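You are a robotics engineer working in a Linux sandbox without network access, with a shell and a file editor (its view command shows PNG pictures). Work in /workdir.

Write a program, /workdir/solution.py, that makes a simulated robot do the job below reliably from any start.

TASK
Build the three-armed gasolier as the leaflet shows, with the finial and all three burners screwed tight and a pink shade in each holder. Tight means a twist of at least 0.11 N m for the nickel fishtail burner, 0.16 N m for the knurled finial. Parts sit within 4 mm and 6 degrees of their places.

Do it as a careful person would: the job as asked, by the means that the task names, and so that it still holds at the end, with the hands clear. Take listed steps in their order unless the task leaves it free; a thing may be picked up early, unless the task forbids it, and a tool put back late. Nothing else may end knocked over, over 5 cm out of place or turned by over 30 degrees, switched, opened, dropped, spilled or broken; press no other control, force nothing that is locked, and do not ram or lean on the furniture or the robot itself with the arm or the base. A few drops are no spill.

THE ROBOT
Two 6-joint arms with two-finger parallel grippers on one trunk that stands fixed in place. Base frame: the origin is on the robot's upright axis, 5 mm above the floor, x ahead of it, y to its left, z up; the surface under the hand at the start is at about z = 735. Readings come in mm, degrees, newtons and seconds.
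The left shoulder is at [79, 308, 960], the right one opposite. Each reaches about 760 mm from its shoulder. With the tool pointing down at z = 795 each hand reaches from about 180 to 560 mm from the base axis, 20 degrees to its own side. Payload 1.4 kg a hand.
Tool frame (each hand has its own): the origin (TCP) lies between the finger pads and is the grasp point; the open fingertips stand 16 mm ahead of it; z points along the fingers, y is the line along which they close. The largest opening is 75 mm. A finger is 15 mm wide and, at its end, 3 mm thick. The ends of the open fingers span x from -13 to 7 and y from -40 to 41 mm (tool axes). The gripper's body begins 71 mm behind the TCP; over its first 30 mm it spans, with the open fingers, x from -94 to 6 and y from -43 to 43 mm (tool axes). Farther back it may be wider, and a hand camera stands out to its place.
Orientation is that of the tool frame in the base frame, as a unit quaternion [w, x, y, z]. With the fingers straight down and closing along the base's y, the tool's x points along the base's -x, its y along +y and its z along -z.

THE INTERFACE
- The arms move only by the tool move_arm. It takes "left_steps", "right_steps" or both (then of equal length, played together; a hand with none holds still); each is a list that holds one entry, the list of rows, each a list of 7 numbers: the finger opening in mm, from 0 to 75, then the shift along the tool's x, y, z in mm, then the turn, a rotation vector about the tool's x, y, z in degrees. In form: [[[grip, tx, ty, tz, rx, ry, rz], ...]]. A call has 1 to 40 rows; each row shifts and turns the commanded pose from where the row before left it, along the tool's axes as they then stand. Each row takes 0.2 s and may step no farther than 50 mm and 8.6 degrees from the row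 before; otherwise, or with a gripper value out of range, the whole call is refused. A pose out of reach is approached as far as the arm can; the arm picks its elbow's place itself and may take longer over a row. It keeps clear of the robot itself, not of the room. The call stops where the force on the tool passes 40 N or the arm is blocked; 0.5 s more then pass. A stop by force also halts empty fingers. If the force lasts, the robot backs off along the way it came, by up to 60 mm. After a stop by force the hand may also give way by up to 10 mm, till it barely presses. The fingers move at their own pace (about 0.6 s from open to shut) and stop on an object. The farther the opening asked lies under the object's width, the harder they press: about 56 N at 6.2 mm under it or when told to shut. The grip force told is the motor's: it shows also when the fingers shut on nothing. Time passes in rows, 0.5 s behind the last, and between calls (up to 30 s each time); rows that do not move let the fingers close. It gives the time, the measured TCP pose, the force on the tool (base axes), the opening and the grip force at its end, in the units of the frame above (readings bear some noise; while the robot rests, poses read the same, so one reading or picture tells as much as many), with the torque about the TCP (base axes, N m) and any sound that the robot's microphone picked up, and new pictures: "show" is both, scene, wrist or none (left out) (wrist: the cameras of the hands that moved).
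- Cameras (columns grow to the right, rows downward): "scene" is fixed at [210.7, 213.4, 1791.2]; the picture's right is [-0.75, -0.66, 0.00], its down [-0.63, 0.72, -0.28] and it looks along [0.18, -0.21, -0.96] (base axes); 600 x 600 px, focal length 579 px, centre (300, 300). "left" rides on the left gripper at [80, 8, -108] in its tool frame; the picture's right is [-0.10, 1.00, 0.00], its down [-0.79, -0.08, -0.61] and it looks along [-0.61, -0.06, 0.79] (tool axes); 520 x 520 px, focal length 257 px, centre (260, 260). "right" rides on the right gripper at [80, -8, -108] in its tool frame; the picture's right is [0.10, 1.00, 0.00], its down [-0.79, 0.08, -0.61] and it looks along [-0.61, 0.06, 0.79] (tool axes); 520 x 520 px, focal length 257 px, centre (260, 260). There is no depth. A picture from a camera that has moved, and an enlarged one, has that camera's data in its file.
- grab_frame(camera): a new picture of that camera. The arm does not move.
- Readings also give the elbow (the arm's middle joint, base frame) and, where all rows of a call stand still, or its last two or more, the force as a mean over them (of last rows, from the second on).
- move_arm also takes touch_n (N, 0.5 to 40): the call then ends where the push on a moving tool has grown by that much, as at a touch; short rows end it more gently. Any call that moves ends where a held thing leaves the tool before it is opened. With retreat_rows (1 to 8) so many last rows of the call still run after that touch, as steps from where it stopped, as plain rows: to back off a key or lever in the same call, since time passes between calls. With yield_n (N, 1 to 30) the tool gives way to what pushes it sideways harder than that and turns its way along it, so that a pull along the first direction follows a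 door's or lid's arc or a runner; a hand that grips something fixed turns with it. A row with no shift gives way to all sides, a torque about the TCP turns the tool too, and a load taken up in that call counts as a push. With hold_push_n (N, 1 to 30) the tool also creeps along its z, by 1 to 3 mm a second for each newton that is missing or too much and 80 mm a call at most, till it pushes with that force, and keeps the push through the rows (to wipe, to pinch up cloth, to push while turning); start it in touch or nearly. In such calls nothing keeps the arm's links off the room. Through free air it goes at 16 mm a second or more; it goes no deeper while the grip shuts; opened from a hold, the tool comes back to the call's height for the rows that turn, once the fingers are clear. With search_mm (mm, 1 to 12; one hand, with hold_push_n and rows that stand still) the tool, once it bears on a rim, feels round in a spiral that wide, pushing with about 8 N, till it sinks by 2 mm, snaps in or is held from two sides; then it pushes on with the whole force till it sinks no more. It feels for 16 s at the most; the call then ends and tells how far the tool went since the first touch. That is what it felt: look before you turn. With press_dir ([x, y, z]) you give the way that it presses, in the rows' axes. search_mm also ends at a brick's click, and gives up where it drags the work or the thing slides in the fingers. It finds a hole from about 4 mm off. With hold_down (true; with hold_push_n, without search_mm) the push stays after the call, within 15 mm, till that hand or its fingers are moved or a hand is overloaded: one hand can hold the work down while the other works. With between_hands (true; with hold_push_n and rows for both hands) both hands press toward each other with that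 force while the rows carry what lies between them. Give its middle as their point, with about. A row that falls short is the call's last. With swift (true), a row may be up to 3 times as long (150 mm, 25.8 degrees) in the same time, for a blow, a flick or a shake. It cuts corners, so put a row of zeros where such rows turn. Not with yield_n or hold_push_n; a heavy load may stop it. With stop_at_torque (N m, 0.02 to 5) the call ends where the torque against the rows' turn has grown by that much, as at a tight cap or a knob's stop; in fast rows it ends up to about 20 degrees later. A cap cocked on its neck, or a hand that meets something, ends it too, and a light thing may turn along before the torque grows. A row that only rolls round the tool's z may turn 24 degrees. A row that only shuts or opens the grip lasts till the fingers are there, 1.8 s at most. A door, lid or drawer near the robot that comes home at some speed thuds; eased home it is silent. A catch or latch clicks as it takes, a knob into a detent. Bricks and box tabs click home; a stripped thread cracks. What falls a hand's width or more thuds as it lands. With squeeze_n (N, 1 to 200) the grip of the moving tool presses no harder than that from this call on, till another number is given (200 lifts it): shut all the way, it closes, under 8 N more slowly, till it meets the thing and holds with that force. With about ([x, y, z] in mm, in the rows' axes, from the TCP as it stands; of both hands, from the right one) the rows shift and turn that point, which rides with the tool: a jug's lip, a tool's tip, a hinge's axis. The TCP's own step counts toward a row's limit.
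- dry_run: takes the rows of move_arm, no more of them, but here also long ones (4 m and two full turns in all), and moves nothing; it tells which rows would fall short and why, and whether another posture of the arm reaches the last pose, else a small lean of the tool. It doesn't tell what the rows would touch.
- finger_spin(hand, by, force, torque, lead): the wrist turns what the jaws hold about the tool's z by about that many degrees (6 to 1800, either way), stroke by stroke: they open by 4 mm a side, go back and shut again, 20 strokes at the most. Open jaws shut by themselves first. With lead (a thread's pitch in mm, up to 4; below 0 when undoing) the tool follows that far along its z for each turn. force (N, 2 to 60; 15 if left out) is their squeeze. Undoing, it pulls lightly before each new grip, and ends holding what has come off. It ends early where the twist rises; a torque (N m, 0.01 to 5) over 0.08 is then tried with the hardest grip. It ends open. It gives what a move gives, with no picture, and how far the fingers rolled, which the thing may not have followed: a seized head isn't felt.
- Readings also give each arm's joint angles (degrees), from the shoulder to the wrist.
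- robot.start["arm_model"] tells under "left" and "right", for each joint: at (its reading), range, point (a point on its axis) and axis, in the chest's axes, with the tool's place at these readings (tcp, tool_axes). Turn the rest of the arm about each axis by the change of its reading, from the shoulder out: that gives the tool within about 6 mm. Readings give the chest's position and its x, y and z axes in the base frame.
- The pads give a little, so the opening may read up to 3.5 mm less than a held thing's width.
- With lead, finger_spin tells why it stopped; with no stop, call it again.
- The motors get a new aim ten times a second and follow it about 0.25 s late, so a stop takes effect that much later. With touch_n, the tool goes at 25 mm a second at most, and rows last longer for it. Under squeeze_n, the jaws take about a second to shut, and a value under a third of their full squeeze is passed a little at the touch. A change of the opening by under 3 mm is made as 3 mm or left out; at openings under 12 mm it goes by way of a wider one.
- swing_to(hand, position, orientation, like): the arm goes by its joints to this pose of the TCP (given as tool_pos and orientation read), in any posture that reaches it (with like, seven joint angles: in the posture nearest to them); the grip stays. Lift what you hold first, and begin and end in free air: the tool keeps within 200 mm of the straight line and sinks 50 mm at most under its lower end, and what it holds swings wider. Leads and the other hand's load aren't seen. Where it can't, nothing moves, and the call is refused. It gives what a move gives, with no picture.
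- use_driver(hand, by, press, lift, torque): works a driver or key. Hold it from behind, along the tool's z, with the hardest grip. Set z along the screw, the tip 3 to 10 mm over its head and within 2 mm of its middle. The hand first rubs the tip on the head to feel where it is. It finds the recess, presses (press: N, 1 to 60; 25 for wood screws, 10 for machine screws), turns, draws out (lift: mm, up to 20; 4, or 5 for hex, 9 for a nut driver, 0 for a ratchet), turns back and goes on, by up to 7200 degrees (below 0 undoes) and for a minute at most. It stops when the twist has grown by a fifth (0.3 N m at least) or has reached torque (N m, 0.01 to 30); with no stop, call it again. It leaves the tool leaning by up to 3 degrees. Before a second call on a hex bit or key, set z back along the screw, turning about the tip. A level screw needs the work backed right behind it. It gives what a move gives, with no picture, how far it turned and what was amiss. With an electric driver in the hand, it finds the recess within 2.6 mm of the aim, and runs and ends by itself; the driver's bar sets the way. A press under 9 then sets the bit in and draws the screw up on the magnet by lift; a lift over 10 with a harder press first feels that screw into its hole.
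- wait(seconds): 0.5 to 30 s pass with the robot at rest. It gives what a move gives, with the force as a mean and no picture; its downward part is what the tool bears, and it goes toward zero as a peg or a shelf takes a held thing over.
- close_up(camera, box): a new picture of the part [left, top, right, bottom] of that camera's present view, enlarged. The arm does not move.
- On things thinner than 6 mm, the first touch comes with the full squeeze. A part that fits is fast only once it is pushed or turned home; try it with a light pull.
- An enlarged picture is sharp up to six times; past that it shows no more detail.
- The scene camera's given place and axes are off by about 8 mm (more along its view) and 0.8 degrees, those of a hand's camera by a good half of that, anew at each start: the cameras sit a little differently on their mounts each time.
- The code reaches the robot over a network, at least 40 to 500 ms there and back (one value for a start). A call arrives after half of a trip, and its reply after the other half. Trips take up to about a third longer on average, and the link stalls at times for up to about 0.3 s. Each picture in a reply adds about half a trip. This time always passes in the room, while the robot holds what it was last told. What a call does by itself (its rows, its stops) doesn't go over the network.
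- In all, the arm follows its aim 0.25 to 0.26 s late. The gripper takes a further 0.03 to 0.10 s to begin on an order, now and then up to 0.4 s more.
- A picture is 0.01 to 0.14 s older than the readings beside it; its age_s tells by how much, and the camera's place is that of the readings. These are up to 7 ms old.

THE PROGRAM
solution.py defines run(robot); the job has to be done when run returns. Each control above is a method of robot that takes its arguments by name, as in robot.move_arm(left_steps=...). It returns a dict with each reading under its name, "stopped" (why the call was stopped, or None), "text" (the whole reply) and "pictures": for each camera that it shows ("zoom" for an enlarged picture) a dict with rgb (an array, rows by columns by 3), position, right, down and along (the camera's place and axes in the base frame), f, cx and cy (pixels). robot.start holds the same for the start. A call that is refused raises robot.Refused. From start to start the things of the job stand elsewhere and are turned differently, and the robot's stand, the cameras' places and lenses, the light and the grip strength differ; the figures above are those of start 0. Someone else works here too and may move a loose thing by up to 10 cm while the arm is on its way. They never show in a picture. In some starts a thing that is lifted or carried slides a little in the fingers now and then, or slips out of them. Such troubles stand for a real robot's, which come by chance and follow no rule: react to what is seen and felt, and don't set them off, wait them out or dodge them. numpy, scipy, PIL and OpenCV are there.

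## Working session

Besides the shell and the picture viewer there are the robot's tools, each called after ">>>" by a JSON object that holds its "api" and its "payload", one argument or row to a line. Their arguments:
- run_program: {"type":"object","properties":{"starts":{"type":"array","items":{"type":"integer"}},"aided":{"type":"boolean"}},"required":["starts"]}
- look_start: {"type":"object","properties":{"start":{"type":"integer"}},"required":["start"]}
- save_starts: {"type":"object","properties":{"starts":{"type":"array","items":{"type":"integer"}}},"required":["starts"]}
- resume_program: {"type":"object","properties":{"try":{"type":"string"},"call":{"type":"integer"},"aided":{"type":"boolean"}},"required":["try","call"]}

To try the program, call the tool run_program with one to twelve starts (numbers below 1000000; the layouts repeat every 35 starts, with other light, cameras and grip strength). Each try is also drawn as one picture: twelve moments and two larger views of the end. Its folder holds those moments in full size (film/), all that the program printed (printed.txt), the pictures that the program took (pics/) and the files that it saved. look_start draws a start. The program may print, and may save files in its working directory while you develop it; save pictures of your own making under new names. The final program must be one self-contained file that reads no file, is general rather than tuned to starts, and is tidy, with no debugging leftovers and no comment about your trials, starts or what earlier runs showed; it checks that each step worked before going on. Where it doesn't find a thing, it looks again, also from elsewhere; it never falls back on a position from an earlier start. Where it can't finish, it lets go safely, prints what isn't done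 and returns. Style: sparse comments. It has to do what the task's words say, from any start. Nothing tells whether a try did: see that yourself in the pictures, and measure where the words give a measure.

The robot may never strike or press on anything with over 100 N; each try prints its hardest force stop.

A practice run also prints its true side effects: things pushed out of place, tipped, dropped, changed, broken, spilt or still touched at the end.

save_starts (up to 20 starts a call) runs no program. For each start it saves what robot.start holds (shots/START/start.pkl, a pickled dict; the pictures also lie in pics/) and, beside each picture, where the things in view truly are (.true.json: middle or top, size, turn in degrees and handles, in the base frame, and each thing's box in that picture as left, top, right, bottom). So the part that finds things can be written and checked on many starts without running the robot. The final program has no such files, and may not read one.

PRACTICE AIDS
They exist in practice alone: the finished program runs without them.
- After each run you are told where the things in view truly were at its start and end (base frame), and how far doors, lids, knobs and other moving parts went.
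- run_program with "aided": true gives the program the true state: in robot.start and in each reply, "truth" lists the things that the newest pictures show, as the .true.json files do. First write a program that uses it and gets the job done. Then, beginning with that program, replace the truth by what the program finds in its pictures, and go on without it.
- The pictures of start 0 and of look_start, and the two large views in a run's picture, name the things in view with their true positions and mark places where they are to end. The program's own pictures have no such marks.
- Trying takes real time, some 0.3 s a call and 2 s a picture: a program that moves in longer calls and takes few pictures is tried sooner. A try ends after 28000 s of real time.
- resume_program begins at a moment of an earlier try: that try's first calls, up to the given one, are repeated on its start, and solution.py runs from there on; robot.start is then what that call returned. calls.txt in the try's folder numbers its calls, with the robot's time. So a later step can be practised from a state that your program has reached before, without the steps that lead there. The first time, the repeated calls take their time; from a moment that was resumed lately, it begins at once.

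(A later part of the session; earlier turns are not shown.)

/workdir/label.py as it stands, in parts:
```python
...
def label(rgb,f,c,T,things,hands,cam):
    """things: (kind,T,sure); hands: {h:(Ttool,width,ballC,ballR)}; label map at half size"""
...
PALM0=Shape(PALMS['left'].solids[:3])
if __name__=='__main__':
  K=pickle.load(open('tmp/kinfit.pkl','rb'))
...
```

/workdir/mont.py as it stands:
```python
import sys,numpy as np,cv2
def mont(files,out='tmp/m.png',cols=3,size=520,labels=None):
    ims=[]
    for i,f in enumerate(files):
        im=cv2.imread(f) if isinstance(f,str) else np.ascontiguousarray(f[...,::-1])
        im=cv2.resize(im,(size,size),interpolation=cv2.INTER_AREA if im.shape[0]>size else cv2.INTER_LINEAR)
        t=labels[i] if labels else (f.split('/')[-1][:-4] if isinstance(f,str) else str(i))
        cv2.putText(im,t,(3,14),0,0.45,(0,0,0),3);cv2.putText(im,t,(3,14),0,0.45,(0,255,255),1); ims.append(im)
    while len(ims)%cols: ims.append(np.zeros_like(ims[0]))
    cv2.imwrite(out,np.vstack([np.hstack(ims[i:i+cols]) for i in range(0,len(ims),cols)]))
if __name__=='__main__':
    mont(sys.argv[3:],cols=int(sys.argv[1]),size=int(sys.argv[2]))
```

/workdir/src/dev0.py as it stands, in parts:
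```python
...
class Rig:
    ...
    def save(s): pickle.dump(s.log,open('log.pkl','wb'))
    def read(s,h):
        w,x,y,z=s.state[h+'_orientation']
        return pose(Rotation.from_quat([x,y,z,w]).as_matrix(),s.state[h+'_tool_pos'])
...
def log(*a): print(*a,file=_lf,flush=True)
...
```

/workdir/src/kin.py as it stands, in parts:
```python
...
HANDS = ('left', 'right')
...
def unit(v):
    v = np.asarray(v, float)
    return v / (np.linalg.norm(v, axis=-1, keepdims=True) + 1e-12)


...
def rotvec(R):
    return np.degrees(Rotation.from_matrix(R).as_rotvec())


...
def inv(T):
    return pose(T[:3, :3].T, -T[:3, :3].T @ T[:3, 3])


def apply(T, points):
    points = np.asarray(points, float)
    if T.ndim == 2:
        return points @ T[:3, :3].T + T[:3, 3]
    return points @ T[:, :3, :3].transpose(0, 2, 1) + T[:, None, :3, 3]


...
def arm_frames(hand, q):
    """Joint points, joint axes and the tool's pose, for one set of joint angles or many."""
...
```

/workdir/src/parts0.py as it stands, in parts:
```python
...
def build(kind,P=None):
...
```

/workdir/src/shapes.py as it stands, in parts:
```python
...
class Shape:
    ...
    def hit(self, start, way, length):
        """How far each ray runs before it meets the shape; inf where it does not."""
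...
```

```bash
cd /workdir && cat > sampler.py <<'EOF'
import numpy as np,cv2,pickle,glob
cv2.setNumThreads(0)
exec(open('/workdir/src/kin.py').read())
CLS=['none','stand','arm','holder','cover','burner','finial','shade','board','leaflet']; CID={k:i for i,k in enumerate(CLS)}; CID['rack']=CID['board']
ANCH=dict(stand=(0,0,60),arm=(44,0,27),holder=(0,0,8),cover=(0,0,8),burner=(0,0,18),finial=(0,0,15),shade=(0,0,34))
def ray_frame(c):
    d=unit(c); v=np.array([-d[1],d[0],0]); K=np.array([[0,0,v[1]],[0,0,-v[0]],[-v[1],v[0],0]]); return np.eye(3)+K+K@K/(1+d[2])
class Data:
    def __init__(s,files):
        s.V=[v for f in files for v in pickle.load(open(f,'rb'))]; s.by={k:[] for k in ANCH}; s.w={k:[] for k in ANCH}
        for n,v in enumerate(s.V):
            v['C']=np.array([apply(M,ANCH.get(k,(0,0,0))) for k,M in zip(v['kinds'],v['M'])]); k=(v['area']>30)&(v['C'][:,2]>30)
            v['z']=np.median(v['C'][k,2]) if k.any() else 400 if v['cam']!='scene' else 1200
            for i,k in enumerate(v['kinds']):
                if k in ANCH and v['area'][i]>60 and v['C'][i,2]>40:
                    sc=v['f']/v['C'][i,2]; s.by[k].append((n,i)); s.w[k].append(min(sc,1.2)**1.5*v.get('boost',np.ones(99))[i])
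        s.w={k:np.cumsum(w)/np.sum(w) for k,w in s.w.items()}; s.kinds=list(ANCH); s.hand=[n for n,v in enumerate(s.V) if v['cam']!='scene' and v['f']<300]
    def load(s,n):
        v=s.V[n]; return cv2.imdecode(v['jpg'],1),cv2.imdecode(v['lab'],0)
    def warp(s,r,S,n,c,sc,centred,src=None,jit=.35):
        v=s.V[n]; im,lab=src or s.load(n); a=r.uniform(0,2*np.pi) if r.random()<.6 else r.normal()*.3; ca,sa=np.cos(a),np.sin(a)
        R=np.array([[ca,-sa,0],[sa,ca,0],[0,0,1]])*[r.choice([-1,1]),1,1]
        if centred: R=ray_frame(c)@R
        c=c@R; f=sc*c[2]; pp=S/2+r.uniform(-jit,jit,2)*S-c[:2]/c[2]*f
        H=np.array([[v['f'],0,v['c'][0]],[0,v['f'],v['c'][1]],[0,0,1]])@R@np.array([[1/f,0,-pp[0]/f],[0,1/f,-pp[1]/f],[0,0,1]]); half=np.array([[.5,0,-.25],[0,.5,-.25],[0,0,1]])
        L=cv2.warpPerspective(lab,half@H,(S,S),flags=cv2.INTER_NEAREST|cv2.WARP_INVERSE_MAP,borderValue=252); k=v['f']/(R@c)[2]/sc
        while k>1.7: im=cv2.resize(im[:len(im)//2*2,:len(im)//2*2],None,fx=.5,fy=.5,interpolation=cv2.INTER_AREA); H=half@H; k/=2
        X=cv2.warpPerspective(im,H,(S,S),flags=cv2.INTER_LINEAR|cv2.WARP_INVERSE_MAP)
        tab=np.zeros((256,11),'f4'); tab[255,0]=-1; tab[252,0]=-1
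        for i in np.unique(L[2::4,2::4]):
            if i<250:
                k=v['kinds'][i]; tab[i,0]=CID[k]
                if k in ANCH:
                    c=v['C'][i]@R
                    if c[2]<30: tab[i,0]=-1; continue
                    Q=ray_frame(c).T@R.T@v['M'][i][:3,:3]; s2=f/c[2]; s1=v['f']/max(v['C'][i,2],30)
                    tab[i,1:]=[*(c[:2]*s2+pp),np.log(s2),*Q[:,2],*Q[:,0],np.clip(40/np.sqrt(v['area'][i]*(s2/s1)**2+50),.3,2.2)*(1 if .45<s2<2.6 else .25)]
        return X,L,tab
    def pick(s,r):
        k=s.kinds[r.choice(7,p=[.07,.15,.16,.14,.18,.2,.1])]; n,i=s.by[k][np.searchsorted(s.w[k],r.random())]; return n,s.V[n]['C'][i]
    def crop(s,r,S):
        u=r.random()
        if u<.25:
            n=r.integers(len(s.V)); v=s.V[n]; W=600 if v['cam']=='scene' else 520; c=np.r_[(r.uniform(30,W-30,2)-v['c'])/v['f'],1]*v['z']
        else: n,c=s.pick(r); v=s.V[n]
        nat=v['f']/c[2]; centred=u>.62
        sc=1.3*np.exp(r.normal()*.2) if centred else np.clip(nat*np.exp(r.normal()*.3),.5,9)
        if sc>2.3: sc=np.exp(r.uniform(np.log(.6),np.log(2.3)))
        X,L,tab=s.warp(r,S,n,c,sc,centred); X=colour(r,X,L); Y=tab[L[2::4,2::4]]
        if r.random()<.25:
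            n,c=s.pick(r); X2,L2,t2=s.warp(r,S,n,c,min(2.4,sc*np.exp(r.uniform(0,.4))),True); m=t2[:,10][L2]>0; X=blend(X,colour(r,X2,None),m); m=m[2::4,2::4]; Y[m]=t2[L2[2::4,2::4]][m]
        if r.random()<.2:
            n=s.hand[r.integers(len(s.hand))]; X2,L2,_=s.warp(r,S,n,np.array([r.normal()*15,r.uniform(-15,15),135.]),max(sc,1.)*r.uniform(1,1.3),False); m=L2==254; X=blend(X,X2,m); Y[m[2::4,2::4]]=0
        X=X.astype('f4')*(np.exp(r.normal(size=3)*.06+r.normal()*.3)).astype('f4')
        if r.random()<.4: X=cv2.GaussianBlur(X,(0,0),r.uniform(.4,1.1))
        if r.random()<.4: X+=r.standard_normal(X.shape,'f4')*r.uniform(1,5)
        X=cv2.log(np.clip(X,0,255)+20); X=(X-4.5)*np.float32(1.7*np.exp(r.normal()*.1))
        g=np.arange(S//4)*4+1.5; Y[...,1]=(Y[...,1]-g)/16; Y[...,2]=(Y[...,2]-g[:,None])/16
        return X,Y
def blend(A,B,m):
    a=cv2.GaussianBlur(m.astype('f4'),(0,0),.8); return cv2.blendLinear(B,A,a,1-a)
def colour(r,X,L):
    if L is not None and r.random()<.4:
        M=np.diag(np.exp(r.normal(size=3)*.16+r.normal()*.4)); X=blend(X,cv2.transform(X,M),L==253)
    if r.random()<.6: X=cv2.transform(X,np.eye(3)+(np.eye(3)-1/3)*r.normal()*.2+(lambda a:a-a.mean(1,keepdims=True))(r.normal(size=(3,3))*.08))
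    return X
if __name__=='__main__':
    import time,sys; from mont import mont
    D=Data(sys.argv[1:] or sorted(glob.glob('data/c*.pkl'))); r=np.random.default_rng(1); print({k:len(v) for k,v in D.by.items()})
    t=time.time(); B=[D.crop(r,128) for _ in range(200)]; print((time.time()-t)/200)
    pal=np.array([(0,0,0),(255,0,0),(0,255,0),(0,0,255),(255,255,0),(0,255,255),(255,0,255),(255,128,128),(60,60,140),(200,200,200),(80,80,80)],'u1'); ims=[]
    for X,Y in B[:32]: ims+=[np.clip(np.exp(X/1.7+4.5)-20,0,255).astype('u1'),cv2.resize(pal[Y[...,0].astype(int)],(128,128),interpolation=0)]
    mont(ims,cols=8,size=150,labels=['']*64)
EOF
cat > train.py <<'EOF'
import os,sys,time
os.environ['OMP_NUM_THREADS']=os.environ['OPENBLAS_NUM_THREADS']='1'
from sampler import *
import multiprocessing as mp
from numpy.lib.stride_tricks import as_strided
def cols(x):
    n,h,w,c=x.shape; p=np.zeros((n,h+2,w+2,c),'f4'); p[:,1:-1,1:-1]=x; s=p.strides
    return as_strided(p,(n,h,w,3,3*c),(s[0],s[1],s[2],s[1],s[3])).reshape(-1,9*c)
def fold(x): n,h,w,c=x.shape; return x.reshape(n,h//2,2,w//2,2*c).swapaxes(2,3).reshape(n,h//2,w//2,4*c)
def unfold(x): n,h,w,c=x.shape; return x.reshape(n,h,w,2,c//2).swapaxes(2,3).reshape(n,2*h,2*w,c//4)
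def up(x): return np.stack([cv2.resize(a,None,fx=2,fy=2) for a in x])
def upT(d):
    for ax in (1,2):
        d=np.moveaxis(d,ax,0); a,b=d[::2],d[1::2]; o=.75*(a+b); o[1:]+=.25*b[:-1]; o[:-1]+=.25*a[1:]; o[0]+=.25*a[0]; o[-1]+=.25*b[-1]; d=np.moveaxis(o,0,ax)
    return np.ascontiguousarray(d)
def blk(c,m): return [(c,m),(9*m,c),(c,c)]
DEPTH=(1,1,4)
LAY=[(108,16),(64,32)]+blk(32,16)+[(128,48)]+blk(48,20)+[(192,64)]+blk(64,16)*4+[(64,48)]+blk(48,16)+[(48,32)]+blk(32,12)+[(32,48),(48,19)]
OFF=np.cumsum([0]+[(a+1)*b for a,b in LAY]); NP=OFF[-1]
def split(p): return [p[OFF[i]:OFF[i+1]].reshape(a+1,b) for i,(a,b) in enumerate(LAY)]
def forward(W,x,G=None):
    it=iter(range(len(W)))
    def lay(x,relu=False,first=False):
        i=next(it); w=W[i]; c=x.shape[-1]; conv=len(w)-1>c; X=cols(x) if conv else x.reshape(-1,c); y=X@w[:-1]; y+=w[-1]
        if relu: np.maximum(y,0,out=y)
        def back(d):
            d=d.reshape(y.shape)
            if relu: d=d*(y>0)
            G[i][:-1]+=X.T@d; G[i][-1]+=np.ones(len(d),'f4')@d
            if first: return
            if not conv: return (d@w[:-1].T).reshape(x.shape)
            n,h,ww,_=x.shape; p=np.zeros((n,h+2,ww+2,c),'f4')
            for k in range(9): p[:,k//3:k//3+h,k%3:k%3+ww]+=(d@w[k*c:k*c+c].T).reshape(x.shape)
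            return p[:,1:-1,1:-1]
        return y.reshape(*x.shape[:3],-1),back
    def block(x):
        a,b1=lay(x); a,b2=lay(a,True); a,b3=lay(a); return x+a,lambda d:d+b1(b2(b3(d)))
    x,b0=lay(fold(x),True,True); down=[]; skips=[]; ups=[]
    for n in DEPTH:
        x,b=lay(fold(x)); bs=[unfold,b]
        for _ in range(n): x,b=block(x); bs.append(b)
        down.append(bs); skips.append(x)
    for s in skips[1::-1]:
        x,b=lay(x); x,b2=block(s+up(x)); ups.append((b,b2))
    x,h1=lay(x,True); x,h2=lay(x)
    def back(d):
        d=h1(h2(d)); ds=[]
        for b,b2 in ups[::-1]: d=b2(d); ds.append(d); d=b(upT(d))
        for k in (2,1,0):
            if k<2: d=d+ds[k]
            for b in down[k][::-1]: d=b(d)
        b0(d)
    return x,back
def loss(o,Y):
    c=Y[...,0].astype(int); part=Y[...,10]>0; d=np.zeros_like(o); n=c.size/len(c)
    z=o[...,:10]-o[...,:10].max(-1,keepdims=True); p=np.exp(z); p/=p.sum(-1,keepdims=True); w=np.where(part,np.maximum(Y[...,10],.5),.5)*(c>=0)
    pc=np.take_along_axis(p,c[...,None],-1); L=[-(w*np.log(pc[...,0]+1e-9)).sum()]; np.put_along_axis(p,c[...,None],pc-1,-1); d[...,:10]=p*w[...,None]*1.5
    e=o[part][:,10:]-Y[part][:,1:10]; w=Y[part][:,10]; g=np.zeros_like(e); arm=c[part]==2; N=[c.size/100]
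    for sl,k,ww in ((slice(0,2),1.,w),(slice(2,3),.7,w),(slice(3,6),1.6,w),(slice(6,9),1.6,w*arm)):
        r=np.sqrt((e[:,sl]**2).sum(1)+.003); g[:,sl]=e[:,sl]*(k*ww/r)[:,None]; L.append((ww*r).sum()); N.append(ww.sum())
    d[part,10:]=g
    return d/1024,np.r_[L,N]
def init(r):
    p=np.zeros(NP,'f4')
    for i,w in enumerate(split(p)):
        a,b=LAY[i]; w[:-1]=r.normal(size=(a,b))*np.sqrt(1.3/a)*(.2 if a==b or b==19 else 1)
    return p
def ns(g):
    x=g/(np.linalg.norm(g)+1e-12); t=x.shape[0]>x.shape[1]; x=x.T if t else x
    for _ in range(5): A=x@x.T; x=3.4445*x+(-4.775*A+2.0315*A@A)@x
    return x.T if t else x
def quant(p,steps):
    q=p.copy()
    for w,s in zip(split(q),steps): w[:-1]=np.clip(np.round(w[:-1]/s),-127,127)*s
    return q
def batch(D,r,big): return [np.stack(a) for a in zip(*[D.crop(r,192 if big else 128) for _ in range(1 if big else 2)])]
def worker(k,D,P,GG,ST,bar,seed):
    r=np.random.default_rng(seed+k); W=split(P); G=split(GG[k])
    def step():
        GG[k]=0
        for j in range(6):
            X,Y=batch(D,r,j<2); o,b=forward(W,X,G); d,l=loss(o,Y); b(d); ST[k]+=l
    if k==0: return step
    while True: bar.wait(); step(); bar.wait()
def shared(*s): return np.frombuffer(mp.RawArray('f',int(np.prod(s))),'f4').reshape(s)
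if __name__=='__main__':
    out,N,lr=sys.argv[1],int(sys.argv[2]),float(sys.argv[3]); os.nice(10); QS=float(os.environ.get('QS',0))
    files=sorted(glob.glob('data/*.pkl')); val=[f for f in files if any(x in f for x in os.environ.get('VAL','c116').split(','))]; D=Data([f for f in files if f not in val]); DV=Data(val); r=np.random.default_rng(5); VB=[batch(DV,r,False) for _ in range(100)]; del DV
    P=shared(NP); GG=shared(2,NP); ST=shared(2,10); bar=mp.Barrier(2); p=np.load(sys.argv[4]) if len(sys.argv)>4 else init(r); P[:]=p; seed=int(time.time())
    mp.Process(target=worker,args=(1,D,P,GG,ST,bar,seed),daemon=True).start(); step=worker(0,D,P,GG,ST,bar,seed); m=np.zeros(NP,'f4'); v=m.copy(); t0=time.time()
    steps=[w[:-1].std()*QS*min(1,(w.size/9000)**.5) for w in split(p)]
    for it in range(1,N+1):
        bar.wait(); step(); bar.wait(); g=GG.sum(0); gn=np.linalg.norm(g); avg=gn if it==1 else .98*avg+.02*min(gn,2*avg); g*=min(1,1.5*avg/gn)
        a=lr*min(it/100,1,(N-it+1)/N/.7+.005); m=.93*m+.07*g; v=.99*v+.01*g*g; u=.93*m+.07*g; ad=m/(np.sqrt(v/(1-.99**it))+1e-8)
        for i,(w,uu,aa) in enumerate(zip(split(p),split(u),split(ad))):
            w[:-1]*=1-a*.03; w[:-1]-=a*(ns(uu[:-1])*.25*np.sqrt(max(LAY[i])) if i<len(LAY)-1 else aa[:-1]); w[-1]-=a*aa[-1]
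        P[:]=quant(p,steps) if QS else p
        if it%1000==0 or it in(100,N):
            s=ST.sum(0); ST[:]=0; l=sum(loss(forward(split(P),X)[0],Y)[1] for X,Y in VB); np.save(out,P); np.save(out+'_steps',steps); np.save(out+'_full',p)
            print(it,int(time.time()-t0),np.round(s[:5]/s[5:],3),np.round(l[:5]/l[5:],3),flush=True)
EOF
python sampler.py && python - <<'EOF'
import sys; sys.path.insert(0,'/workdir')
from train import *
print(NP)
r=np.random.default_rng(0); p=init(r); g=np.zeros_like(p); D=Data(['data/c116.pkl']); X,Y=batch(D,r,False)
t=time.time()
for i in range(20):
    g[:]=0; o,b=forward(split(p),X,split(g)); d,l=loss(o,Y); b(d)
print((time.time()-t)/40)
dp=r.normal(size=NP).astype('f4')*1e-4
print(((forward(split(p+dp),X)[0]-forward(split(p-dp),X)[0])*d).sum()/2,g@dp)
EOF
```

```text
{'stand': 1142, 'arm': 2145, 'holder': 2056, 'cover': 766, 'burner': 2115, 'finial': 663, 'shade': 2302}
0.004465024471282959
120771
0.005172044038772583
4.496792e-05 4.356152e-05
```

View /workdir/tmp/m.png

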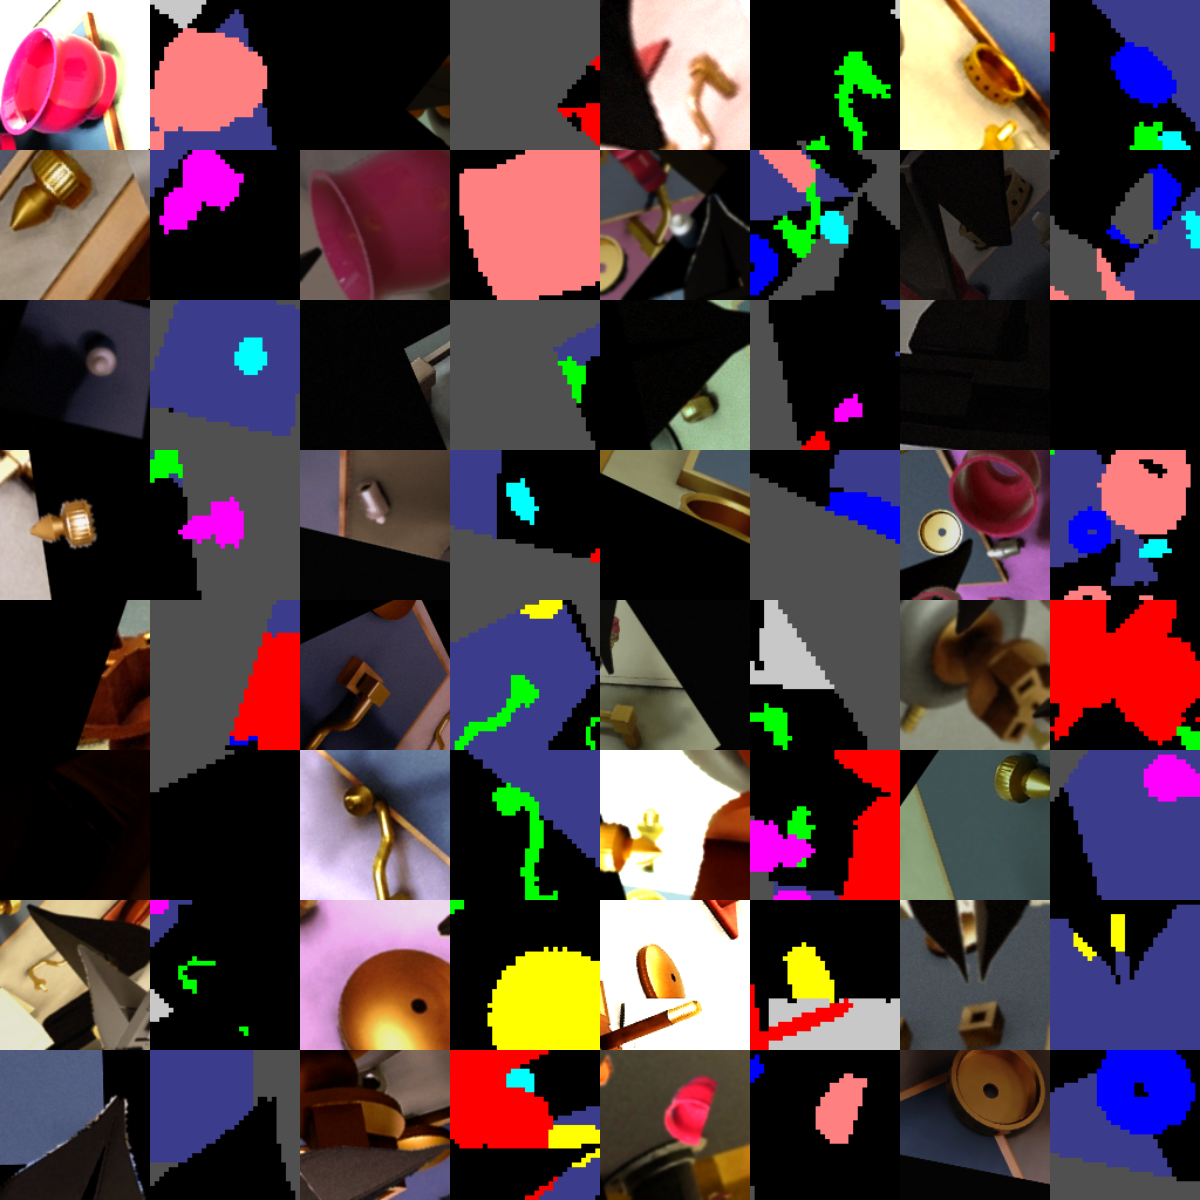

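```bash
cd /workdir && mkdir -p nets && (nohup python train.py nets/a 25000 0.003 > tmp/train_a.txt 2>&1 &)
sleep 45; cat tmp/train_a.txt; python - <<'EOF'
import pickle
d=pickle.load(open('/workdir/shots/0/start.pkl','rb'))
print(d.keys()); print(d['text'][:1500])
L=pickle.load(open('/workdir/runs/012_start106/log.pkl','rb'))
print(L[7]['text']); print(L[8]['truth'][:3])
EOF
cat runs/012_start106/calls.txt | head -20; ls runs/012_start106 | tail
```

```text
100 11 [60.333  1.844  0.327  0.943  1.07 ] [40.35   1.413  0.324  0.954  1.169]
dict_keys(['stopped', 'text', 'clock', 'left_tool_pos', 'left_orientation', 'left_wrist_force', 'left_wrist_torque', 'left_width', 'left_finger_force', 'left_joint angles', 'left_elbow', 'right_tool_pos', 'right_orientation', 'right_wrist_force', 'right_wrist_torque', 'right_width', 'right_finger_force', 'right_joint angles', 'right_elbow', 'chest position', 'chest axes', 'pictures', 'arm_model'])
clock: 0.0
left_tool_pos: [295.0, 413.8, 970.4]
left_orientation: [0.0, -0.002, 1.0, 0.003]
left_wrist_force: [0.3, 0.7, 1.1]
left_wrist_torque: [-0.02, 0.0, 0.0]
left_width: 74.9
left_finger_force: 0.0
left_joint angles: [-22.1, 6.2, 0.0, 100.2, 73.5, 90.2, -21.9]
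left_elbow: [105.1, 318.0, 1222.0]
right_tool_pos: [324.0, -227.8, 971.8]
right_orientation: [0.006, 0.001, 1.0, 0.005]
right_wrist_force: [0.6, -1.4, -0.4]
right_wrist_torque: [0.02, -0.02, 0.01]
right_width: 74.9
right_finger_force: 0.1
right_joint angles: [13.0, 8.9, 0.0, 96.7, 73.6, 89.6, 13.0]
right_elbow: [119.1, -285.9, 1221.0]
chest position: [0.1, 0.1, 959.8]
chest axes: [[1.0, -0.0005, 0.0], [0.0005, 1.0, 0.0], [0.0, 0.0, 1.0]]
clock: 5.7
left_tool_pos: [446.3, 403.1, 828.4]
left_orientation: [0.275, -0.258, 0.926, -0.021]
left_wrist_force: [1.6, 2.4, 2.7]
left_mean force: [0.32, 0.76, 2.83]
left_wrist_torque: [0.02, 0.17, -0.05]
left_width: 10.2
left_finger_force: 0.0
left_joint angles: [-18.0, 19.8, 0.0, 121.6, 6.7, 86.4, 14.2]
left_elbow: [164.1, 334.1, 1207.9]
right_tool_pos: [339.6, -201.2, 968.6]
right_orientation: [0.001, -0.001, 1.0, 0.005]
right_wrist_force: [-0.5, -0.7, -0.4]
right_mean force: [-0.11, 0.32, -0.12]
right_wrist_torque: [0.02, 0.0, 0.0]
right_width: 75.1
right_finger_force: 0.1
right_joint angles: [16.7, 14.3, 0.0, 91.0, 74.5, 89.4, 16.7]
right_elbow: [142.0, -274.8, 1216.1]
left joints allow a turn about the tool's z of: [140.0, -100.0]
chest position: [-0.0, 0.1, 959.9]
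chest axes: [[1.0, 0.0, 0.0], [0.0, 1.0, 0.0], [0.0, 0.0, 1.0]]
[{'name': 'gasolier stand', 'centre': [477.0, 169.0, 799.0], 'size': [124.0, 144.0, 134.0], 'yaw': -84.0, 'tilt': 0, 'foot_top_z': [732.0, 866.0]}, {'name': 'scroll arm', 'centre': [367.0, 262.0, 758.0], 'size': [103.0, 22.0, 55.0], 'yaw': 96.0, 'tilt': 3, 'foot_top_z': [727.0, 788.0]}, {'name': 'pierced glass holder', 'centre': [470.0, -112.0, 749.0], 'size': [51.0, 51.0, 15.0], 'yaw': 117.0, 'tilt': 0, 'foot_top_z': [742.0, 757.0]}]
1 0.1 s grab_frame
2 0.4 s grab_frame
3 0.6 s close_up
4 0.8 s close_up
5 1.1 s close_up
6 1.4 s close_up
7 5.7 s move_arm
8 5.9 s grab_frame
9 6.1 s close_up
10 6.3 s close_up
11 10.7 s move_arm
12 10.8 s grab_frame
13 11.1 s close_up
14 11.3 s close_up
15 14.2 s move_arm
16 14.4 s grab_frame
17 14.6 s close_up
18 14.8 s close_up
19 18.8 s move_arm
20 18.9 s grab_frame
0182_scene.png
calls.txt
film
film.png
fit.pkl
log.pkl
log.txt
pics
printed.txt
solution.py
```

```bash
cd /workdir && python - <<'EOF'
import pickle,glob,numpy as np
for r,k in (('012_start113','stand'),('012_start136','stand'),('012_start114','cover'),('012_start125','shade'),('008_start35','burner'),('012_start107','shade')):
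    L=pickle.load(open(f'runs/{r}/log.pkl','rb'))
    print(r,sorted({(tuple(t['centre']),t['yaw'],t['tilt']) for e in L for t in e['truth'] if t['name'].endswith(k)}))
e=L[8]; print(e['pictures'])
exec(open('fr.py').read().split('if __name__')[0])
E=[]
for e in L[7::4]:
    for h in HANDS:
        q=np.delete(e[h+'_joint angles'],2); w,x,y,z=e[h+'_orientation']; T=arm_frames(h,q)[2]
        E.append(np.r_[e[h+'_tool_pos']-T[:3,3],rotvec(Rotation.from_quat([x,y,z,w]).as_matrix()@T[:3,:3].T),np.array(e['chest position'])-[0,0,960],rotvec(np.array(e['chest axes']).T)])
E=np.array(E); print(E[::2].mean(0),E[::2].std(0),E[1::2].mean(0),E[1::2].std(0),sep='\n')
EOF
sleep 540; cat tmp/train_a.txt
```

```text
012_start113 [((388.0, 177.0, 813.0), -87.0, 0), ((469.0, 184.0, 813.0), -90.0, 0)]
012_start136 [((419.0, 196.0, 800.0), -48.0, 0), ((422.0, 226.0, 800.0), -47.0, 0)]
012_start114 [((357.0, 295.0, 760.0), -157.0, 11), ((411.0, 305.0, 761.0), -125.0, 13)]
012_start125 [((460.0, -274.0, 782.0), 168.0, 0), ((469.0, -452.0, 773.0), -102.0, 0), ((480.0, -384.0, 773.0), -102.0, 0), ((688.0, -214.0, 773.0), -131.0, 0)]
008_start35 [((292.0, 117.0, 740.0), 145.0, 90), ((330.0, 60.0, 741.0), 74.0, 90), ((388.0, -251.0, 759.0), -94.0, 0), ((473.0, -54.0, 741.0), 167.0, 90)]
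012_start107 [((298.0, -12.0, 791.0), -140.0, 0), ((446.0, -202.0, 791.0), 164.0, 0), ((503.0, -190.0, 791.0), 164.0, 0), ((613.0, 83.0, 775.0), 165.0, 89)]
{'left': {'position': array([230.9, 297.4, 888.8]), 'right': array([0.9949, 0.1011, 0.0094]), 'down': array([ 0.0367, -0.4445,  0.895 ]), 'along': array([ 0.0946, -0.8901, -0.4459]), 'f': 257.2, 'cx': 260.0, 'cy': 260.0, 'age_s': 0.11}}
[ 0.05  0.05 -0.05 -0.03 -0.    0.01  0.    0.1  -0.1   0.    0.    0.  ]
[0.36 0.25 0.2  0.06 0.07 0.05 0.   0.   0.   0.   0.   0.  ]
[ 0.03 -0.12 -0.05  0.   -0.    0.    0.    0.1  -0.1   0.    0.    0.  ]
[0.2  0.26 0.27 0.03 0.06 0.07 0.   0.   0.   0.   0.   0.  ]
100 11 [60.333  1.844  0.327  0.943  1.07 ] [40.35   1.413  0.324  0.954  1.169]
1000 116 [26.351  1.324  0.281  0.828  1.045] [21.378  1.063  0.263  0.871  1.036]
2000 240 [18.931  1.165  0.255  0.785  1.027] [17.693  1.002  0.246  0.809  1.086]
3000 361 [17.15   1.131  0.247  0.761  1.021] [16.058  0.975  0.256  0.775  1.047]
4000 484 [16.532  1.105  0.24   0.737  1.014] [16.357  0.96   0.24   0.75   1.003]
5000 595 [15.649  1.074  0.236  0.718  1.008] [15.933  0.974  0.231  0.739  1.064]
6000 694 [15.332  1.072  0.234  0.714  1.012] [15.344  0.929  0.231  0.77   1.048]
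```

```bash
cd /workdir && python - <<'EOF'
import sys; sys.path.insert(0,'/workdir')
from train import *
np.set_printoptions(precision=3,suppress=True,linewidth=200)
r=np.random.default_rng(0); p=np.load('nets/a.npy'); g=np.zeros_like(p); D=Data(['data/c116.pkl']); X,Y=batch(D,r,False)
o,b=forward(split(p),X,split(g)); d,l=loss(o,Y); b(d)
for i in range(len(LAY)):
    dp=np.zeros_like(p); dp[OFF[i]:OFF[i+1]]=g[OFF[i]:OFF[i+1]]; dp*=1e-3/np.linalg.norm(dp)
    print(i,LAY[i],round(((forward(split(p+dp),X)[0]-forward(split(p-dp),X)[0])*d).sum()/2/(g@dp),3),round(g@dp*1e3,3),round(split(p)[i][:-1].std(),3),round(split(p)[i][-1].mean(),3),(split(g)[i][-1]==0).mean())
for k in range(3):
    X,Y=batch(D,r,False); o=forward(split(p),X)[0]; m=Y[0,...,10]>0
    print(np.c_[Y[0][m][:,:7],o[0][m][:,10:16]][::max(1,m.sum()//5)])
EOF
```

```text
0 (108, 16) 1.006 3.287 0.181 -0.047 0.0
1 (64, 32) 1.0 1.996 0.133 -0.019 0.0
2 (32, 16) 1.002 0.976 0.164 -0.044 0.0
3 (144, 32) 1.002 1.055 0.201 -0.148 0.0
4 (32, 32) 1.0 1.545 0.127 -0.01 0.0
5 (128, 48) 1.002 1.268 0.106 -0.003 0.0
6 (48, 20) 1.001 1.098 0.146 0.01 0.0
7 (180, 48) 1.001 1.021 0.193 -0.161 0.0
8 (48, 48) 1.004 0.87 0.117 0.007 0.0
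9 (192, 64) 1.003 1.092 0.105 0.0 0.0
10 (64, 16) 1.0 0.592 0.11 0.104 0.0
11 (144, 64) 1.001 0.582 0.166 -0.173 0.03125
12 (64, 64) 0.999 0.393 0.113 0.005 0.0
13 (64, 16) 1.001 0.7 0.112 0.025 0.0
14 (144, 64) 1.001 0.905 0.164 -0.211 0.0
15 (64, 64) 0.999 0.539 0.108 0.005 0.0
16 (64, 16) 1.002 0.681 0.112 -0.004 0.0
17 (144, 64) 1.002 0.782 0.167 -0.122 0.015625
18 (64, 64) 1.001 0.507 0.1 0.006 0.0
19 (64, 16) 1.002 0.677 0.115 0.07 0.0
20 (144, 64) 1.001 0.623 0.159 -0.104 0.0
21 (64, 64) 1.002 0.716 0.09 0.005 0.0
22 (64, 48) 1.003 1.742 0.059 0.03 0.0
23 (48, 16) 1.006 0.503 0.115 0.136 0.0
24 (144, 48) 1.0 0.529 0.188 -0.229 0.0
25 (48, 48) 1.0 0.396 0.107 0.047 0.0
26 (48, 32) 1.0 1.636 0.075 -0.006 0.0
27 (32, 12) 0.998 0.481 0.132 -0.166 0.0
28 (108, 32) 0.999 0.367 0.207 -0.413 0.0
29 (32, 32) 1.0 0.305 0.13 0.015 0.0
30 (32, 48) 1.0 1.676 0.121 0.162 0.0
31 (48, 19) 1.0 3.864 0.135 -0.048 0.0
[[ 4.     1.076  1.75   0.136 -0.701  0.51  -0.498  0.576  1.263  0.085 -0.228 -0.368 -0.607]
 [ 4.     1.076  1.25   0.136 -0.701  0.51  -0.498  0.844  0.955  0.271 -0.435 -0.569 -0.571]
 [ 4.    -0.424  1.     0.136 -0.701  0.51  -0.498 -0.699  0.81  -0.064 -0.493  0.163 -0.549]
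 [ 4.     0.076  0.5    0.136 -0.701  0.51  -0.498 -0.636  0.077  0.115 -0.447 -0.084 -0.582]
 [ 4.     0.326 -0.     0.136 -0.701  0.51  -0.498 -0.351 -0.435  0.152 -0.441  0.096 -0.569]]
[[ 4.     0.912  3.151  0.712  0.454  0.604 -0.654  1.219  1.57   0.613  0.022  0.029 -0.679]
 [ 4.     0.662  1.401  0.712  0.454  0.604 -0.654  0.932  0.955  0.734 -0.004  0.187 -0.677]
 [ 3.    -1.575  1.201  0.694  0.37   0.32  -0.872 -3.305  0.307  0.673 -0.243 -0.027 -0.784]
 [ 4.    -0.588 -1.349  0.712  0.454  0.604 -0.654 -0.147 -0.558  0.597  0.23   0.35  -0.499]
 [ 4.    -0.088 -2.599  0.712  0.454  0.604 -0.654  1.659 -0.87   0.438 -0.125  0.538 -0.599]
 [ 3.     0.175 -3.299  0.694  0.37   0.32  -0.872 -0.393 -1.758  0.799 -0.147 -0.219 -0.773]]
[[ 4.    -1.025  1.342  0.093 -0.715  0.245 -0.654 -1.227  1.143  0.273 -0.465 -0.625 -0.483]
 [ 4.    -1.025 -0.158  0.093 -0.715  0.245 -0.654 -1.268 -0.302  0.121 -0.598 -0.732 -0.383]
 [ 6.    -1.028  0.407  0.261 -0.784 -0.467  0.408 -1.004  0.729  0.305 -0.325 -0.014 -0.268]
 [ 6.     0.722 -0.093  0.261 -0.784 -0.467  0.408  0.754 -0.009  0.132 -0.095  0.078 -0.133]
 [ 4.    -0.025 -1.408  0.093 -0.715  0.245 -0.654 -0.243 -1.728  0.258 -0.572 -0.378 -0.575]
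 [ 6.    -0.778 -1.093  0.261 -0.784 -0.467  0.408 -0.685 -1.366  0.256 -0.298  0.115 -0.226]]
```

```bash
cd /workdir && sed -i 's/g=(e\[:,5\]<.2)&(e\[:,4\]>.4)/g=(e[:,5]<max(.2,np.median(e[:,5])))\&(e[:,4]>.4)/' evalnet.py && python pack.py nets/a && python evalnet.py data/c116.pkl && cat > shownet.py <<'EOF'
from train import *
from mont import mont
p=np.load(sys.argv[1]); D=Data(['data/c116.pkl']); r=np.random.default_rng(2); ims=[]
for k in range(10):
    X,Y=batch(D,r,False); o=forward(split(p),X)[0]
    for x,y,oo in zip(X,Y,o):
        m=(y[...,10:11]>0); f=lambda a:cv2.resize((np.clip(a*127+128,0,255)*m).astype('u1'),(128,128),interpolation=0)
        ims+=[np.clip(np.exp(x/1.7+4.5)-20,0,255).astype('u1'),f(y[...,1:4]*[.4,.4,0]),f(oo[...,10:13]*[.4,.4,0]),f(y[...,4:7]),f(oo[...,13:16])]
mont(ims,cols=10,size=110,labels=['']*100)
EOF
python shownet.py nets/a.npy
```

```text
134255
time 0.0917870662830494 {'stand': [0, 33], 'arm': [25, 90], 'cover': [0, 26], 'finial': [2, 27], 'holder': [1, 78], 'burner': [1, 78], 'shade': [0, 68]}
202 []
stand 23 [ 4.24  5.21 11.96  0.    0.73  0.42] [10.96 12.07 21.56  0.  ] | rest 23 [ 4.47  5.55 22.86  0.    0.71  0.55] [11.55 23.72 27.27  0.  ]
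arm 28 [ 5.1  14.04 15.98 85.92  0.55  0.85] [ 13.35  40.86  33.16 133.97] | rest 49 [10.18 14.13 24.61 79.61  0.4   0.93] [ 14.16  35.35  48.6  150.27]
cover 14 [ 3.44  6.92 18.7   0.    0.91  0.58] [ 6.62 15.24 30.51  0.  ] | rest 15 [ 2.81  3.99 32.83  0.    0.49  0.77] [ 5.44 12.11 42.53  0.  ]
finial 13 [ 0.84 12.39 74.3   0.    0.99  1.  ] [  2.03  18.11 123.18   0.  ] | rest 13 [  2.67   8.13 118.18   0.     1.04   1.07] [  3.94  34.62 139.12   0.  ]
holder 59 [ 0.6   2.79 16.68  0.    1.16  0.35] [ 1.78 11.66 26.14  0.  ] | rest 59 [ 4.12  9.81 29.63  0.    0.54  0.71] [ 7.44 28.79 37.12  0.  ]
burner 53 [ 2.58  6.41 40.33  0.    0.91  0.52] [  6.07  28.5  111.94   0.  ] | rest 54 [  1.95  21.88 118.58   0.     0.74   0.88] [  6.13  35.68 160.2    0.  ]
shade 57 [ 3.13 10.1  65.49  0.    0.84  0.45] [  7.54  17.7  156.24   0.  ] | rest 66 [ 4.61 15.35 63.83  0.    0.57  0.52] [  9.55  33.7  151.68   0.  ]
```

View /workdir/tmp/m.png

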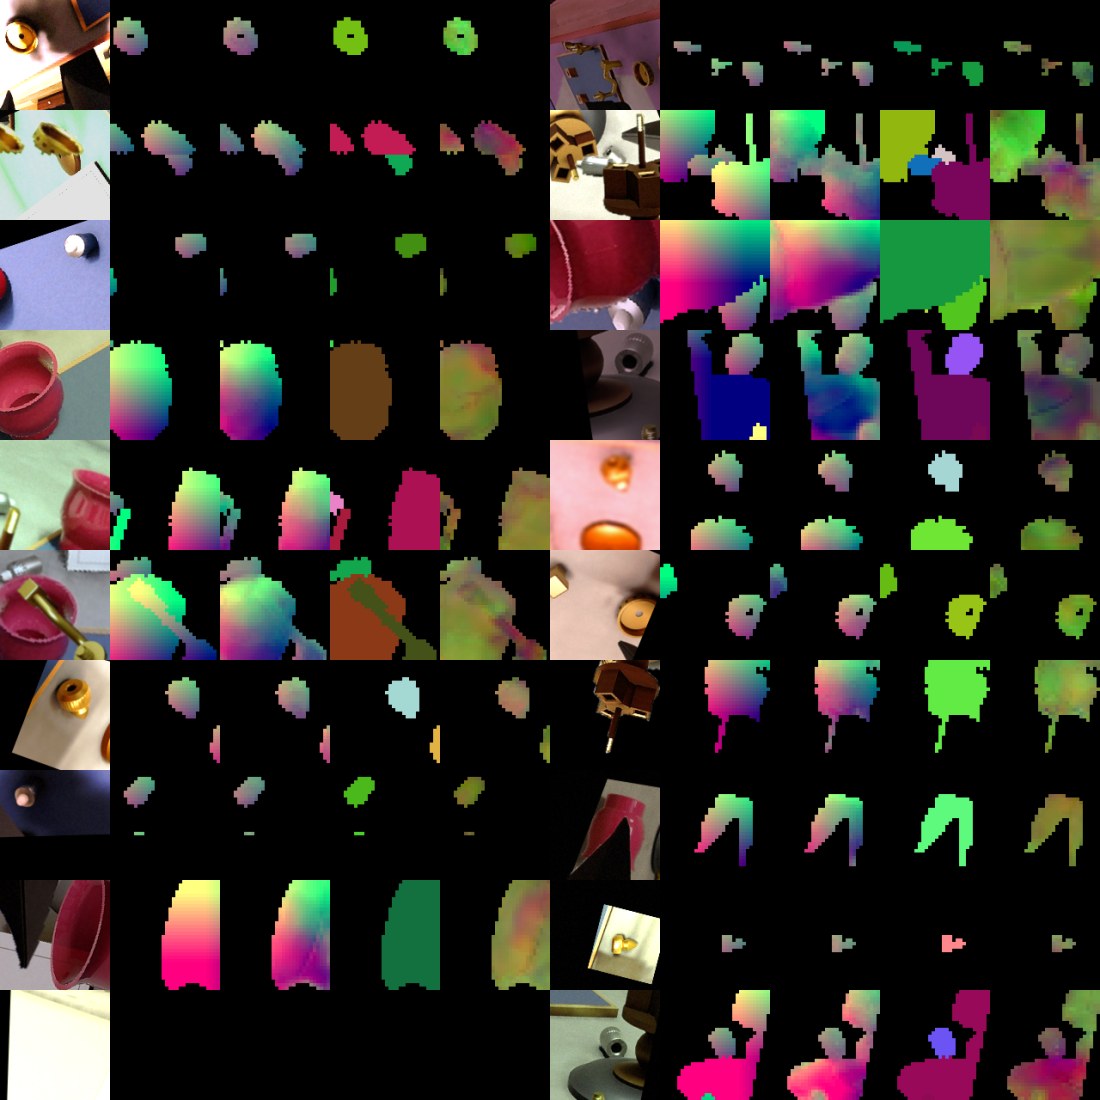

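```bash
cd /workdir && pkill -f train.py; python - <<'EOF'
s=open('train.py').read()
s=s.replace("def blk(c,m): return [(c,m),(9*m,c),(c,c)]","OPT=os.environ.get('OPT','norm,soap,aux').split(',')\ndef blk(c,m): return [(c,m),(9*m,c),(c,c)]")
s=s.replace("(48,19)]","(48,22)]").replace("b==19","b==22")
s=s.replace("""    def block(x):
        a,b1=lay(x); a,b2=lay(a,True); a,b3=lay(a); return x+a,lambda d:d+b1(b2(b3(d)))""","""    def norm(x):
        if 'norm' not in OPT: return x,lambda d:d
        c=x.shape[-1]; k=(np.einsum('...i,...i',x,x)[...,None]/c+np.float32(.1))**-.5; y=x*k
        return y,lambda d:(d-y*(np.einsum('...i,...i',d,y)[...,None]/c))*k
    def block(x):
        a,b0=norm(x); a,b1=lay(a); a,b2=lay(a,True); a,b3=lay(a); return x+a,lambda d:d+b0(b1(b2(b3(d))))""")
s=s.replace("x,h1=lay(x,True)","x,h0=norm(x); x,h1=lay(x,True)").replace("d=h1(h2(d))","d=h0(h1(h2(d)))")
s=s.replace("e=o[part][:,10:]-Y[part][:,1:10];","y=Y[part]; of=y[:,1:3]*(16/np.exp(y[:,3])/RAD[c[part]])[:,None]; e=o[part][:,10:]-np.c_[y[:,1:10],(of*y[:,4:6]).sum(1),np.hypot(*of.T),(of*y[:,7:9]).sum(1)*(c[part]==2)];")
s=s.replace("(slice(6,9),1.6,w*arm))","(slice(6,9),1.6,w*arm),(slice(9,12),2.*('aux' in OPT),w))")
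s=s.replace("def loss(o,Y):","RAD=np.array([1,55,35,20,22,14,14,30],'f4')\ndef loss(o,Y):").replace("shared(2,10)","shared(2,12)").replace("[:5]","[:6]").replace("[5:]","[6:]")
s=s.replace("""        for i,(w,uu,aa) in enumerate(zip(split(p),split(u),split(ad))):""","""        if 'soap' in OPT:
          if it==1: SO=[dict(L=0,R=0,v=np.zeros_like(w)) for w in split(p)]
          for w,gg,mm,S in zip(split(p),split(g),split(m),SO):
            S['L']=.99*S['L']+gg@gg.T; S['R']=.99*S['R']+gg.T@gg
            if it<20 or it%25==0:
                A,B=(np.linalg.eigh(S[k].astype('f8'))[1].astype('f4') for k in 'LR')
                if it>1: S['v']=(A.T@S['A'])**2@S['v']@(S['B'].T@B)**2
                S['A'],S['B']=A,B
            A,B=S['A'],S['B']; S['v']=.99*S['v']+.01*(A.T@gg@B)**2
            if it>5: w[:-1]*=1-a*.03; w-=a*(A@((A.T@mm@B)/(np.sqrt(S['v']/(1-.99**it))+1e-8))@B.T)
        else:
          for i,(w,uu,aa) in enumerate(zip(split(p),split(u),split(ad))):""")
open('train.py','w').write(s)
EOF
for o in "none 0.003" "norm,aux 0.003" "norm,soap,aux 0.005"; do set -- $o; echo $o; OPT=$1 python train.py nets/t 1500 $2 | tail -1; done
```

```text
none 0.003
1500 159 [17.465  1.111  0.233  0.769  1.     1.375] [16.457  0.937  0.226  0.798  1.001  1.405]
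norm,aux 0.003
1500 156 [17.666  1.097  0.228  0.77   0.992  0.473] [17.302  0.96   0.224  0.799  1.015  0.468]
norm,soap,aux 0.005
1500 161 [16.687  1.093  0.224  0.76   0.991  0.474] [16.1    0.935  0.221  0.792  0.992  0.463]
```

```bash
cd /workdir && python - <<'EOF'
s=open('sampler.py').read()
s=s.replace("import numpy as np,cv2,pickle,glob","import numpy as np,cv2,pickle,glob,os\nEASY='easy' in os.environ.get('OPT','')")
s=s.replace("        u=r.random()\n","        u=.9 if EASY else r.random()\n").replace("X,L,tab=s.warp(r,S,n,c,sc,centred);","X,L,tab=s.warp(r,S,n,c,sc,centred,jit=.1 if centred else .35);").replace("if r.random()<.25:\n            n,c","if r.random()<.25 and not EASY:\n            n,c").replace("if r.random()<.2:\n            n=s.hand","if r.random()<.2 and not EASY:\n            n=s.hand")
open('sampler.py','w').write(s)
s=open('train.py').read()
s=s.replace("OFF=np.cumsum","if 'wide' in OPT: LAY=[(108,16),(64,32)]+blk(32,32)+[(128,96)]+blk(96,64)+[(384,192)]+blk(192,96)*4+[(192,96)]+blk(96,32)+[(96,32)]+blk(32,12)+[(32,48),(48,22)]\nOFF=np.cumsum")
open('train.py','w').write(s)
EOF
for o in "norm,soap,aux,easy 0.005" "norm,soap,aux,easy,wide 0.003"; do set -- $o; echo $o; OPT=$1 python train.py nets/t 1500 $2 | tail -1; done
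```

```text
norm,soap,aux,easy 0.005
1500 137 [13.167  0.902  0.173  0.701  0.98   0.436] [17.18   0.774  0.166  0.755  1.004  0.416]
norm,soap,aux,easy,wide 0.003
1500 365 [10.804  0.789  0.156  0.597  0.966  0.399] [14.99   0.683  0.145  0.629  0.997  0.378]
```

```bash
cd /workdir && cat > addcoord.py <<'EOF'
import os,sys,pickle; os.environ['OPENBLAS_NUM_THREADS']='1'
import build; build.load(globals())
def coords(v):
    I=cv2.imdecode(v['lab'],-1); I=I[...,0] if I.ndim==3 else I; out=np.dstack([I,0*I,0*I])
    for i,k in enumerate(v['kinds']):
        if k not in COUNT or not v['area'][i]: continue
        y,x=np.nonzero(I==i); Mi=inv(v['M'][i]); way=unit(np.c_[(np.c_[x,y]*2+.5-v['c'])/v['f'],np.ones(len(x))])@Mi[:3,:3].T; sh=SHAPES[k]
        t=np.minimum(sh.hit(Mi[:3,3],way,5000),5000); X=Mi[:3,3]+way*t[:,None]
        a=X[:,2]/sh.high[2]; b=(X[:,0]+7.3)/103 if k=='arm' else np.hypot(X[:,0],X[:,1])/sh.high[0]
        out[y,x,1]=np.clip(a*255,0,255); out[y,x,2]=np.clip(b*255,0,255)
    v['lab']=cv2.imencode('.png',out)[1]
if __name__=='__main__':
  for f in sys.argv[1:]:
    V=pickle.load(open(f,'rb'))
    for v in V: coords(v)
    pickle.dump(V,open(f,'wb'))
EOF
python addcoord.py data/c1[01]*.pkl & python addcoord.py data/c1[23]*.pkl data/c[34]*.pkl; wait
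python - <<'EOF'
s=open('sampler.py').read()
s=s.replace("cv2.imdecode(v['lab'],0)","cv2.imdecode(v['lab'],1)").replace("borderValue=252); k=","borderValue=252); co=L[2::4,2::4,1:]/127.5-1; L=L[...,0]; k=").replace("np.zeros((256,11),'f4')","np.zeros((256,13),'f4')").replace("tab[i,1:]=","tab[i,1:11]=")
s=s.replace("        return X,L,tab","        Y=tab[L[2::4,2::4]]; Y[...,11:]=co\n        return X,L,tab,Y").replace("X,L,tab=s.warp","X,L,tab,Y=s.warp").replace("; Y=tab[L[2::4,2::4]]\n        if r.random()<.25","\n        if r.random()<.25").replace("X2,L2,t2=","X2,L2,t2,Y2=").replace("Y[m]=t2[L2[2::4,2::4]][m]","Y[m]=Y2[m]").replace("X2,L2,_=","X2,L2,_,_=")
open('sampler.py','w').write(s)
s=open('train.py').read()
s=s.replace("e=o[part][:,10:]-np.c_[y[:,1:10],(of*y[:,4:6]).sum(1),np.hypot(*of.T),(of*y[:,7:9]).sum(1)*(c[part]==2)];","e=o[part][:,10:]-np.c_[y[:,1:10],y[:,11:13],0*y[:,0]];").replace("2.*('aux' in OPT)","4.*('aux' in OPT)")
s=s.replace("OFF=np.cumsum","if 'plain' in OPT: ch=[12,20,24,32,32,40,40,40,40,40,32,32]; LAY=[(9*a,b) for a,b in zip(ch,ch[1:])]+[(32,22)]\nOFF=np.cumsum")
s=s.replace("    x,b0=lay(fold(x),True,True); down","""    if 'plain' in OPT:
        def pool(x):
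            n,h,w,c=x.shape; a=x.reshape(n,h//2,2,w//2,2,c); y=np.maximum(a[:,:,0],a[:,:,1]); y=np.maximum(y[:,:,:,0],y[:,:,:,1])
            return y,lambda d:((a==y[:,:,None,:,None])*d[:,:,None,:,None]).reshape(x.shape)
        x,b0=lay(fold(x),True,True); down=[]; skips=[]; ups=[]
        for n in (2,2,2,1):
            x,b=pool(x); x,b1=norm(x); bs=[b,b1]
            for _ in range(n): x,b=lay(x,True); bs.append(b)
            down.append(bs); skips.append(x)
        for s in skips[2::-1]: x,b1=norm(s+up(x)); x,b=lay(x,True); ups.append((b1,b))
        x,h=lay(x)
        def back(d):
            d=h(d); ds=[]
            for b1,b in ups[::-1]: d=b1(b(d)); ds.append(d); d=upT(d)
            for k in (3,2,1,0):
                if k<3: d=d+ds[k]
                for b in down[k][::-1]: d=b(d)
            b0(d)
        return x,back
    x,b0=lay(fold(x),True,True); down""")
s=s.replace("    return d/1024,np.r_[L,N]","    r=np.linalg.norm(e[:,3:6],axis=1); L+=list(np.bincount(c[part],w*r,8)[1:]); N+=list(np.bincount(c[part],w,8)[1:])\n    return d/1024,np.r_[L,N]").replace("shared(2,12)","shared(2,26)").replace("[:6]","[:13]").replace("[6:]","[13:]").replace("import multiprocessing as mp","import multiprocessing as mp; np.set_printoptions(linewidth=250,suppress=True)")
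open('train.py','w').write(s)
EOF
for o in "norm,soap,aux,easy 0.005" "norm,soap,aux,easy,plain 0.004"; do set -- $o; echo $o; OPT=$1 python train.py nets/t 1500 $2 | tail -1; done
```

```text
norm,soap,aux,easy 0.005
1500 180 [13.509  0.921  0.175  0.711  0.976  0.492  0.705  0.682  0.536  0.438  0.873  1.039  0.816] [18.067  0.811  0.172  0.75   1.017  0.525  0.739  0.68   0.523  0.551  0.904  1.007  0.99 ]
norm,soap,aux,easy,plain 0.004
1500 186 [13.254  0.937  0.185  0.746  0.985  0.489  0.74   0.715  0.607  0.507  0.902  1.026  0.833] [16.66   0.816  0.182  0.8    1.023  0.528  0.806  0.715  0.641  0.58   0.946  1.054  1.006]
```

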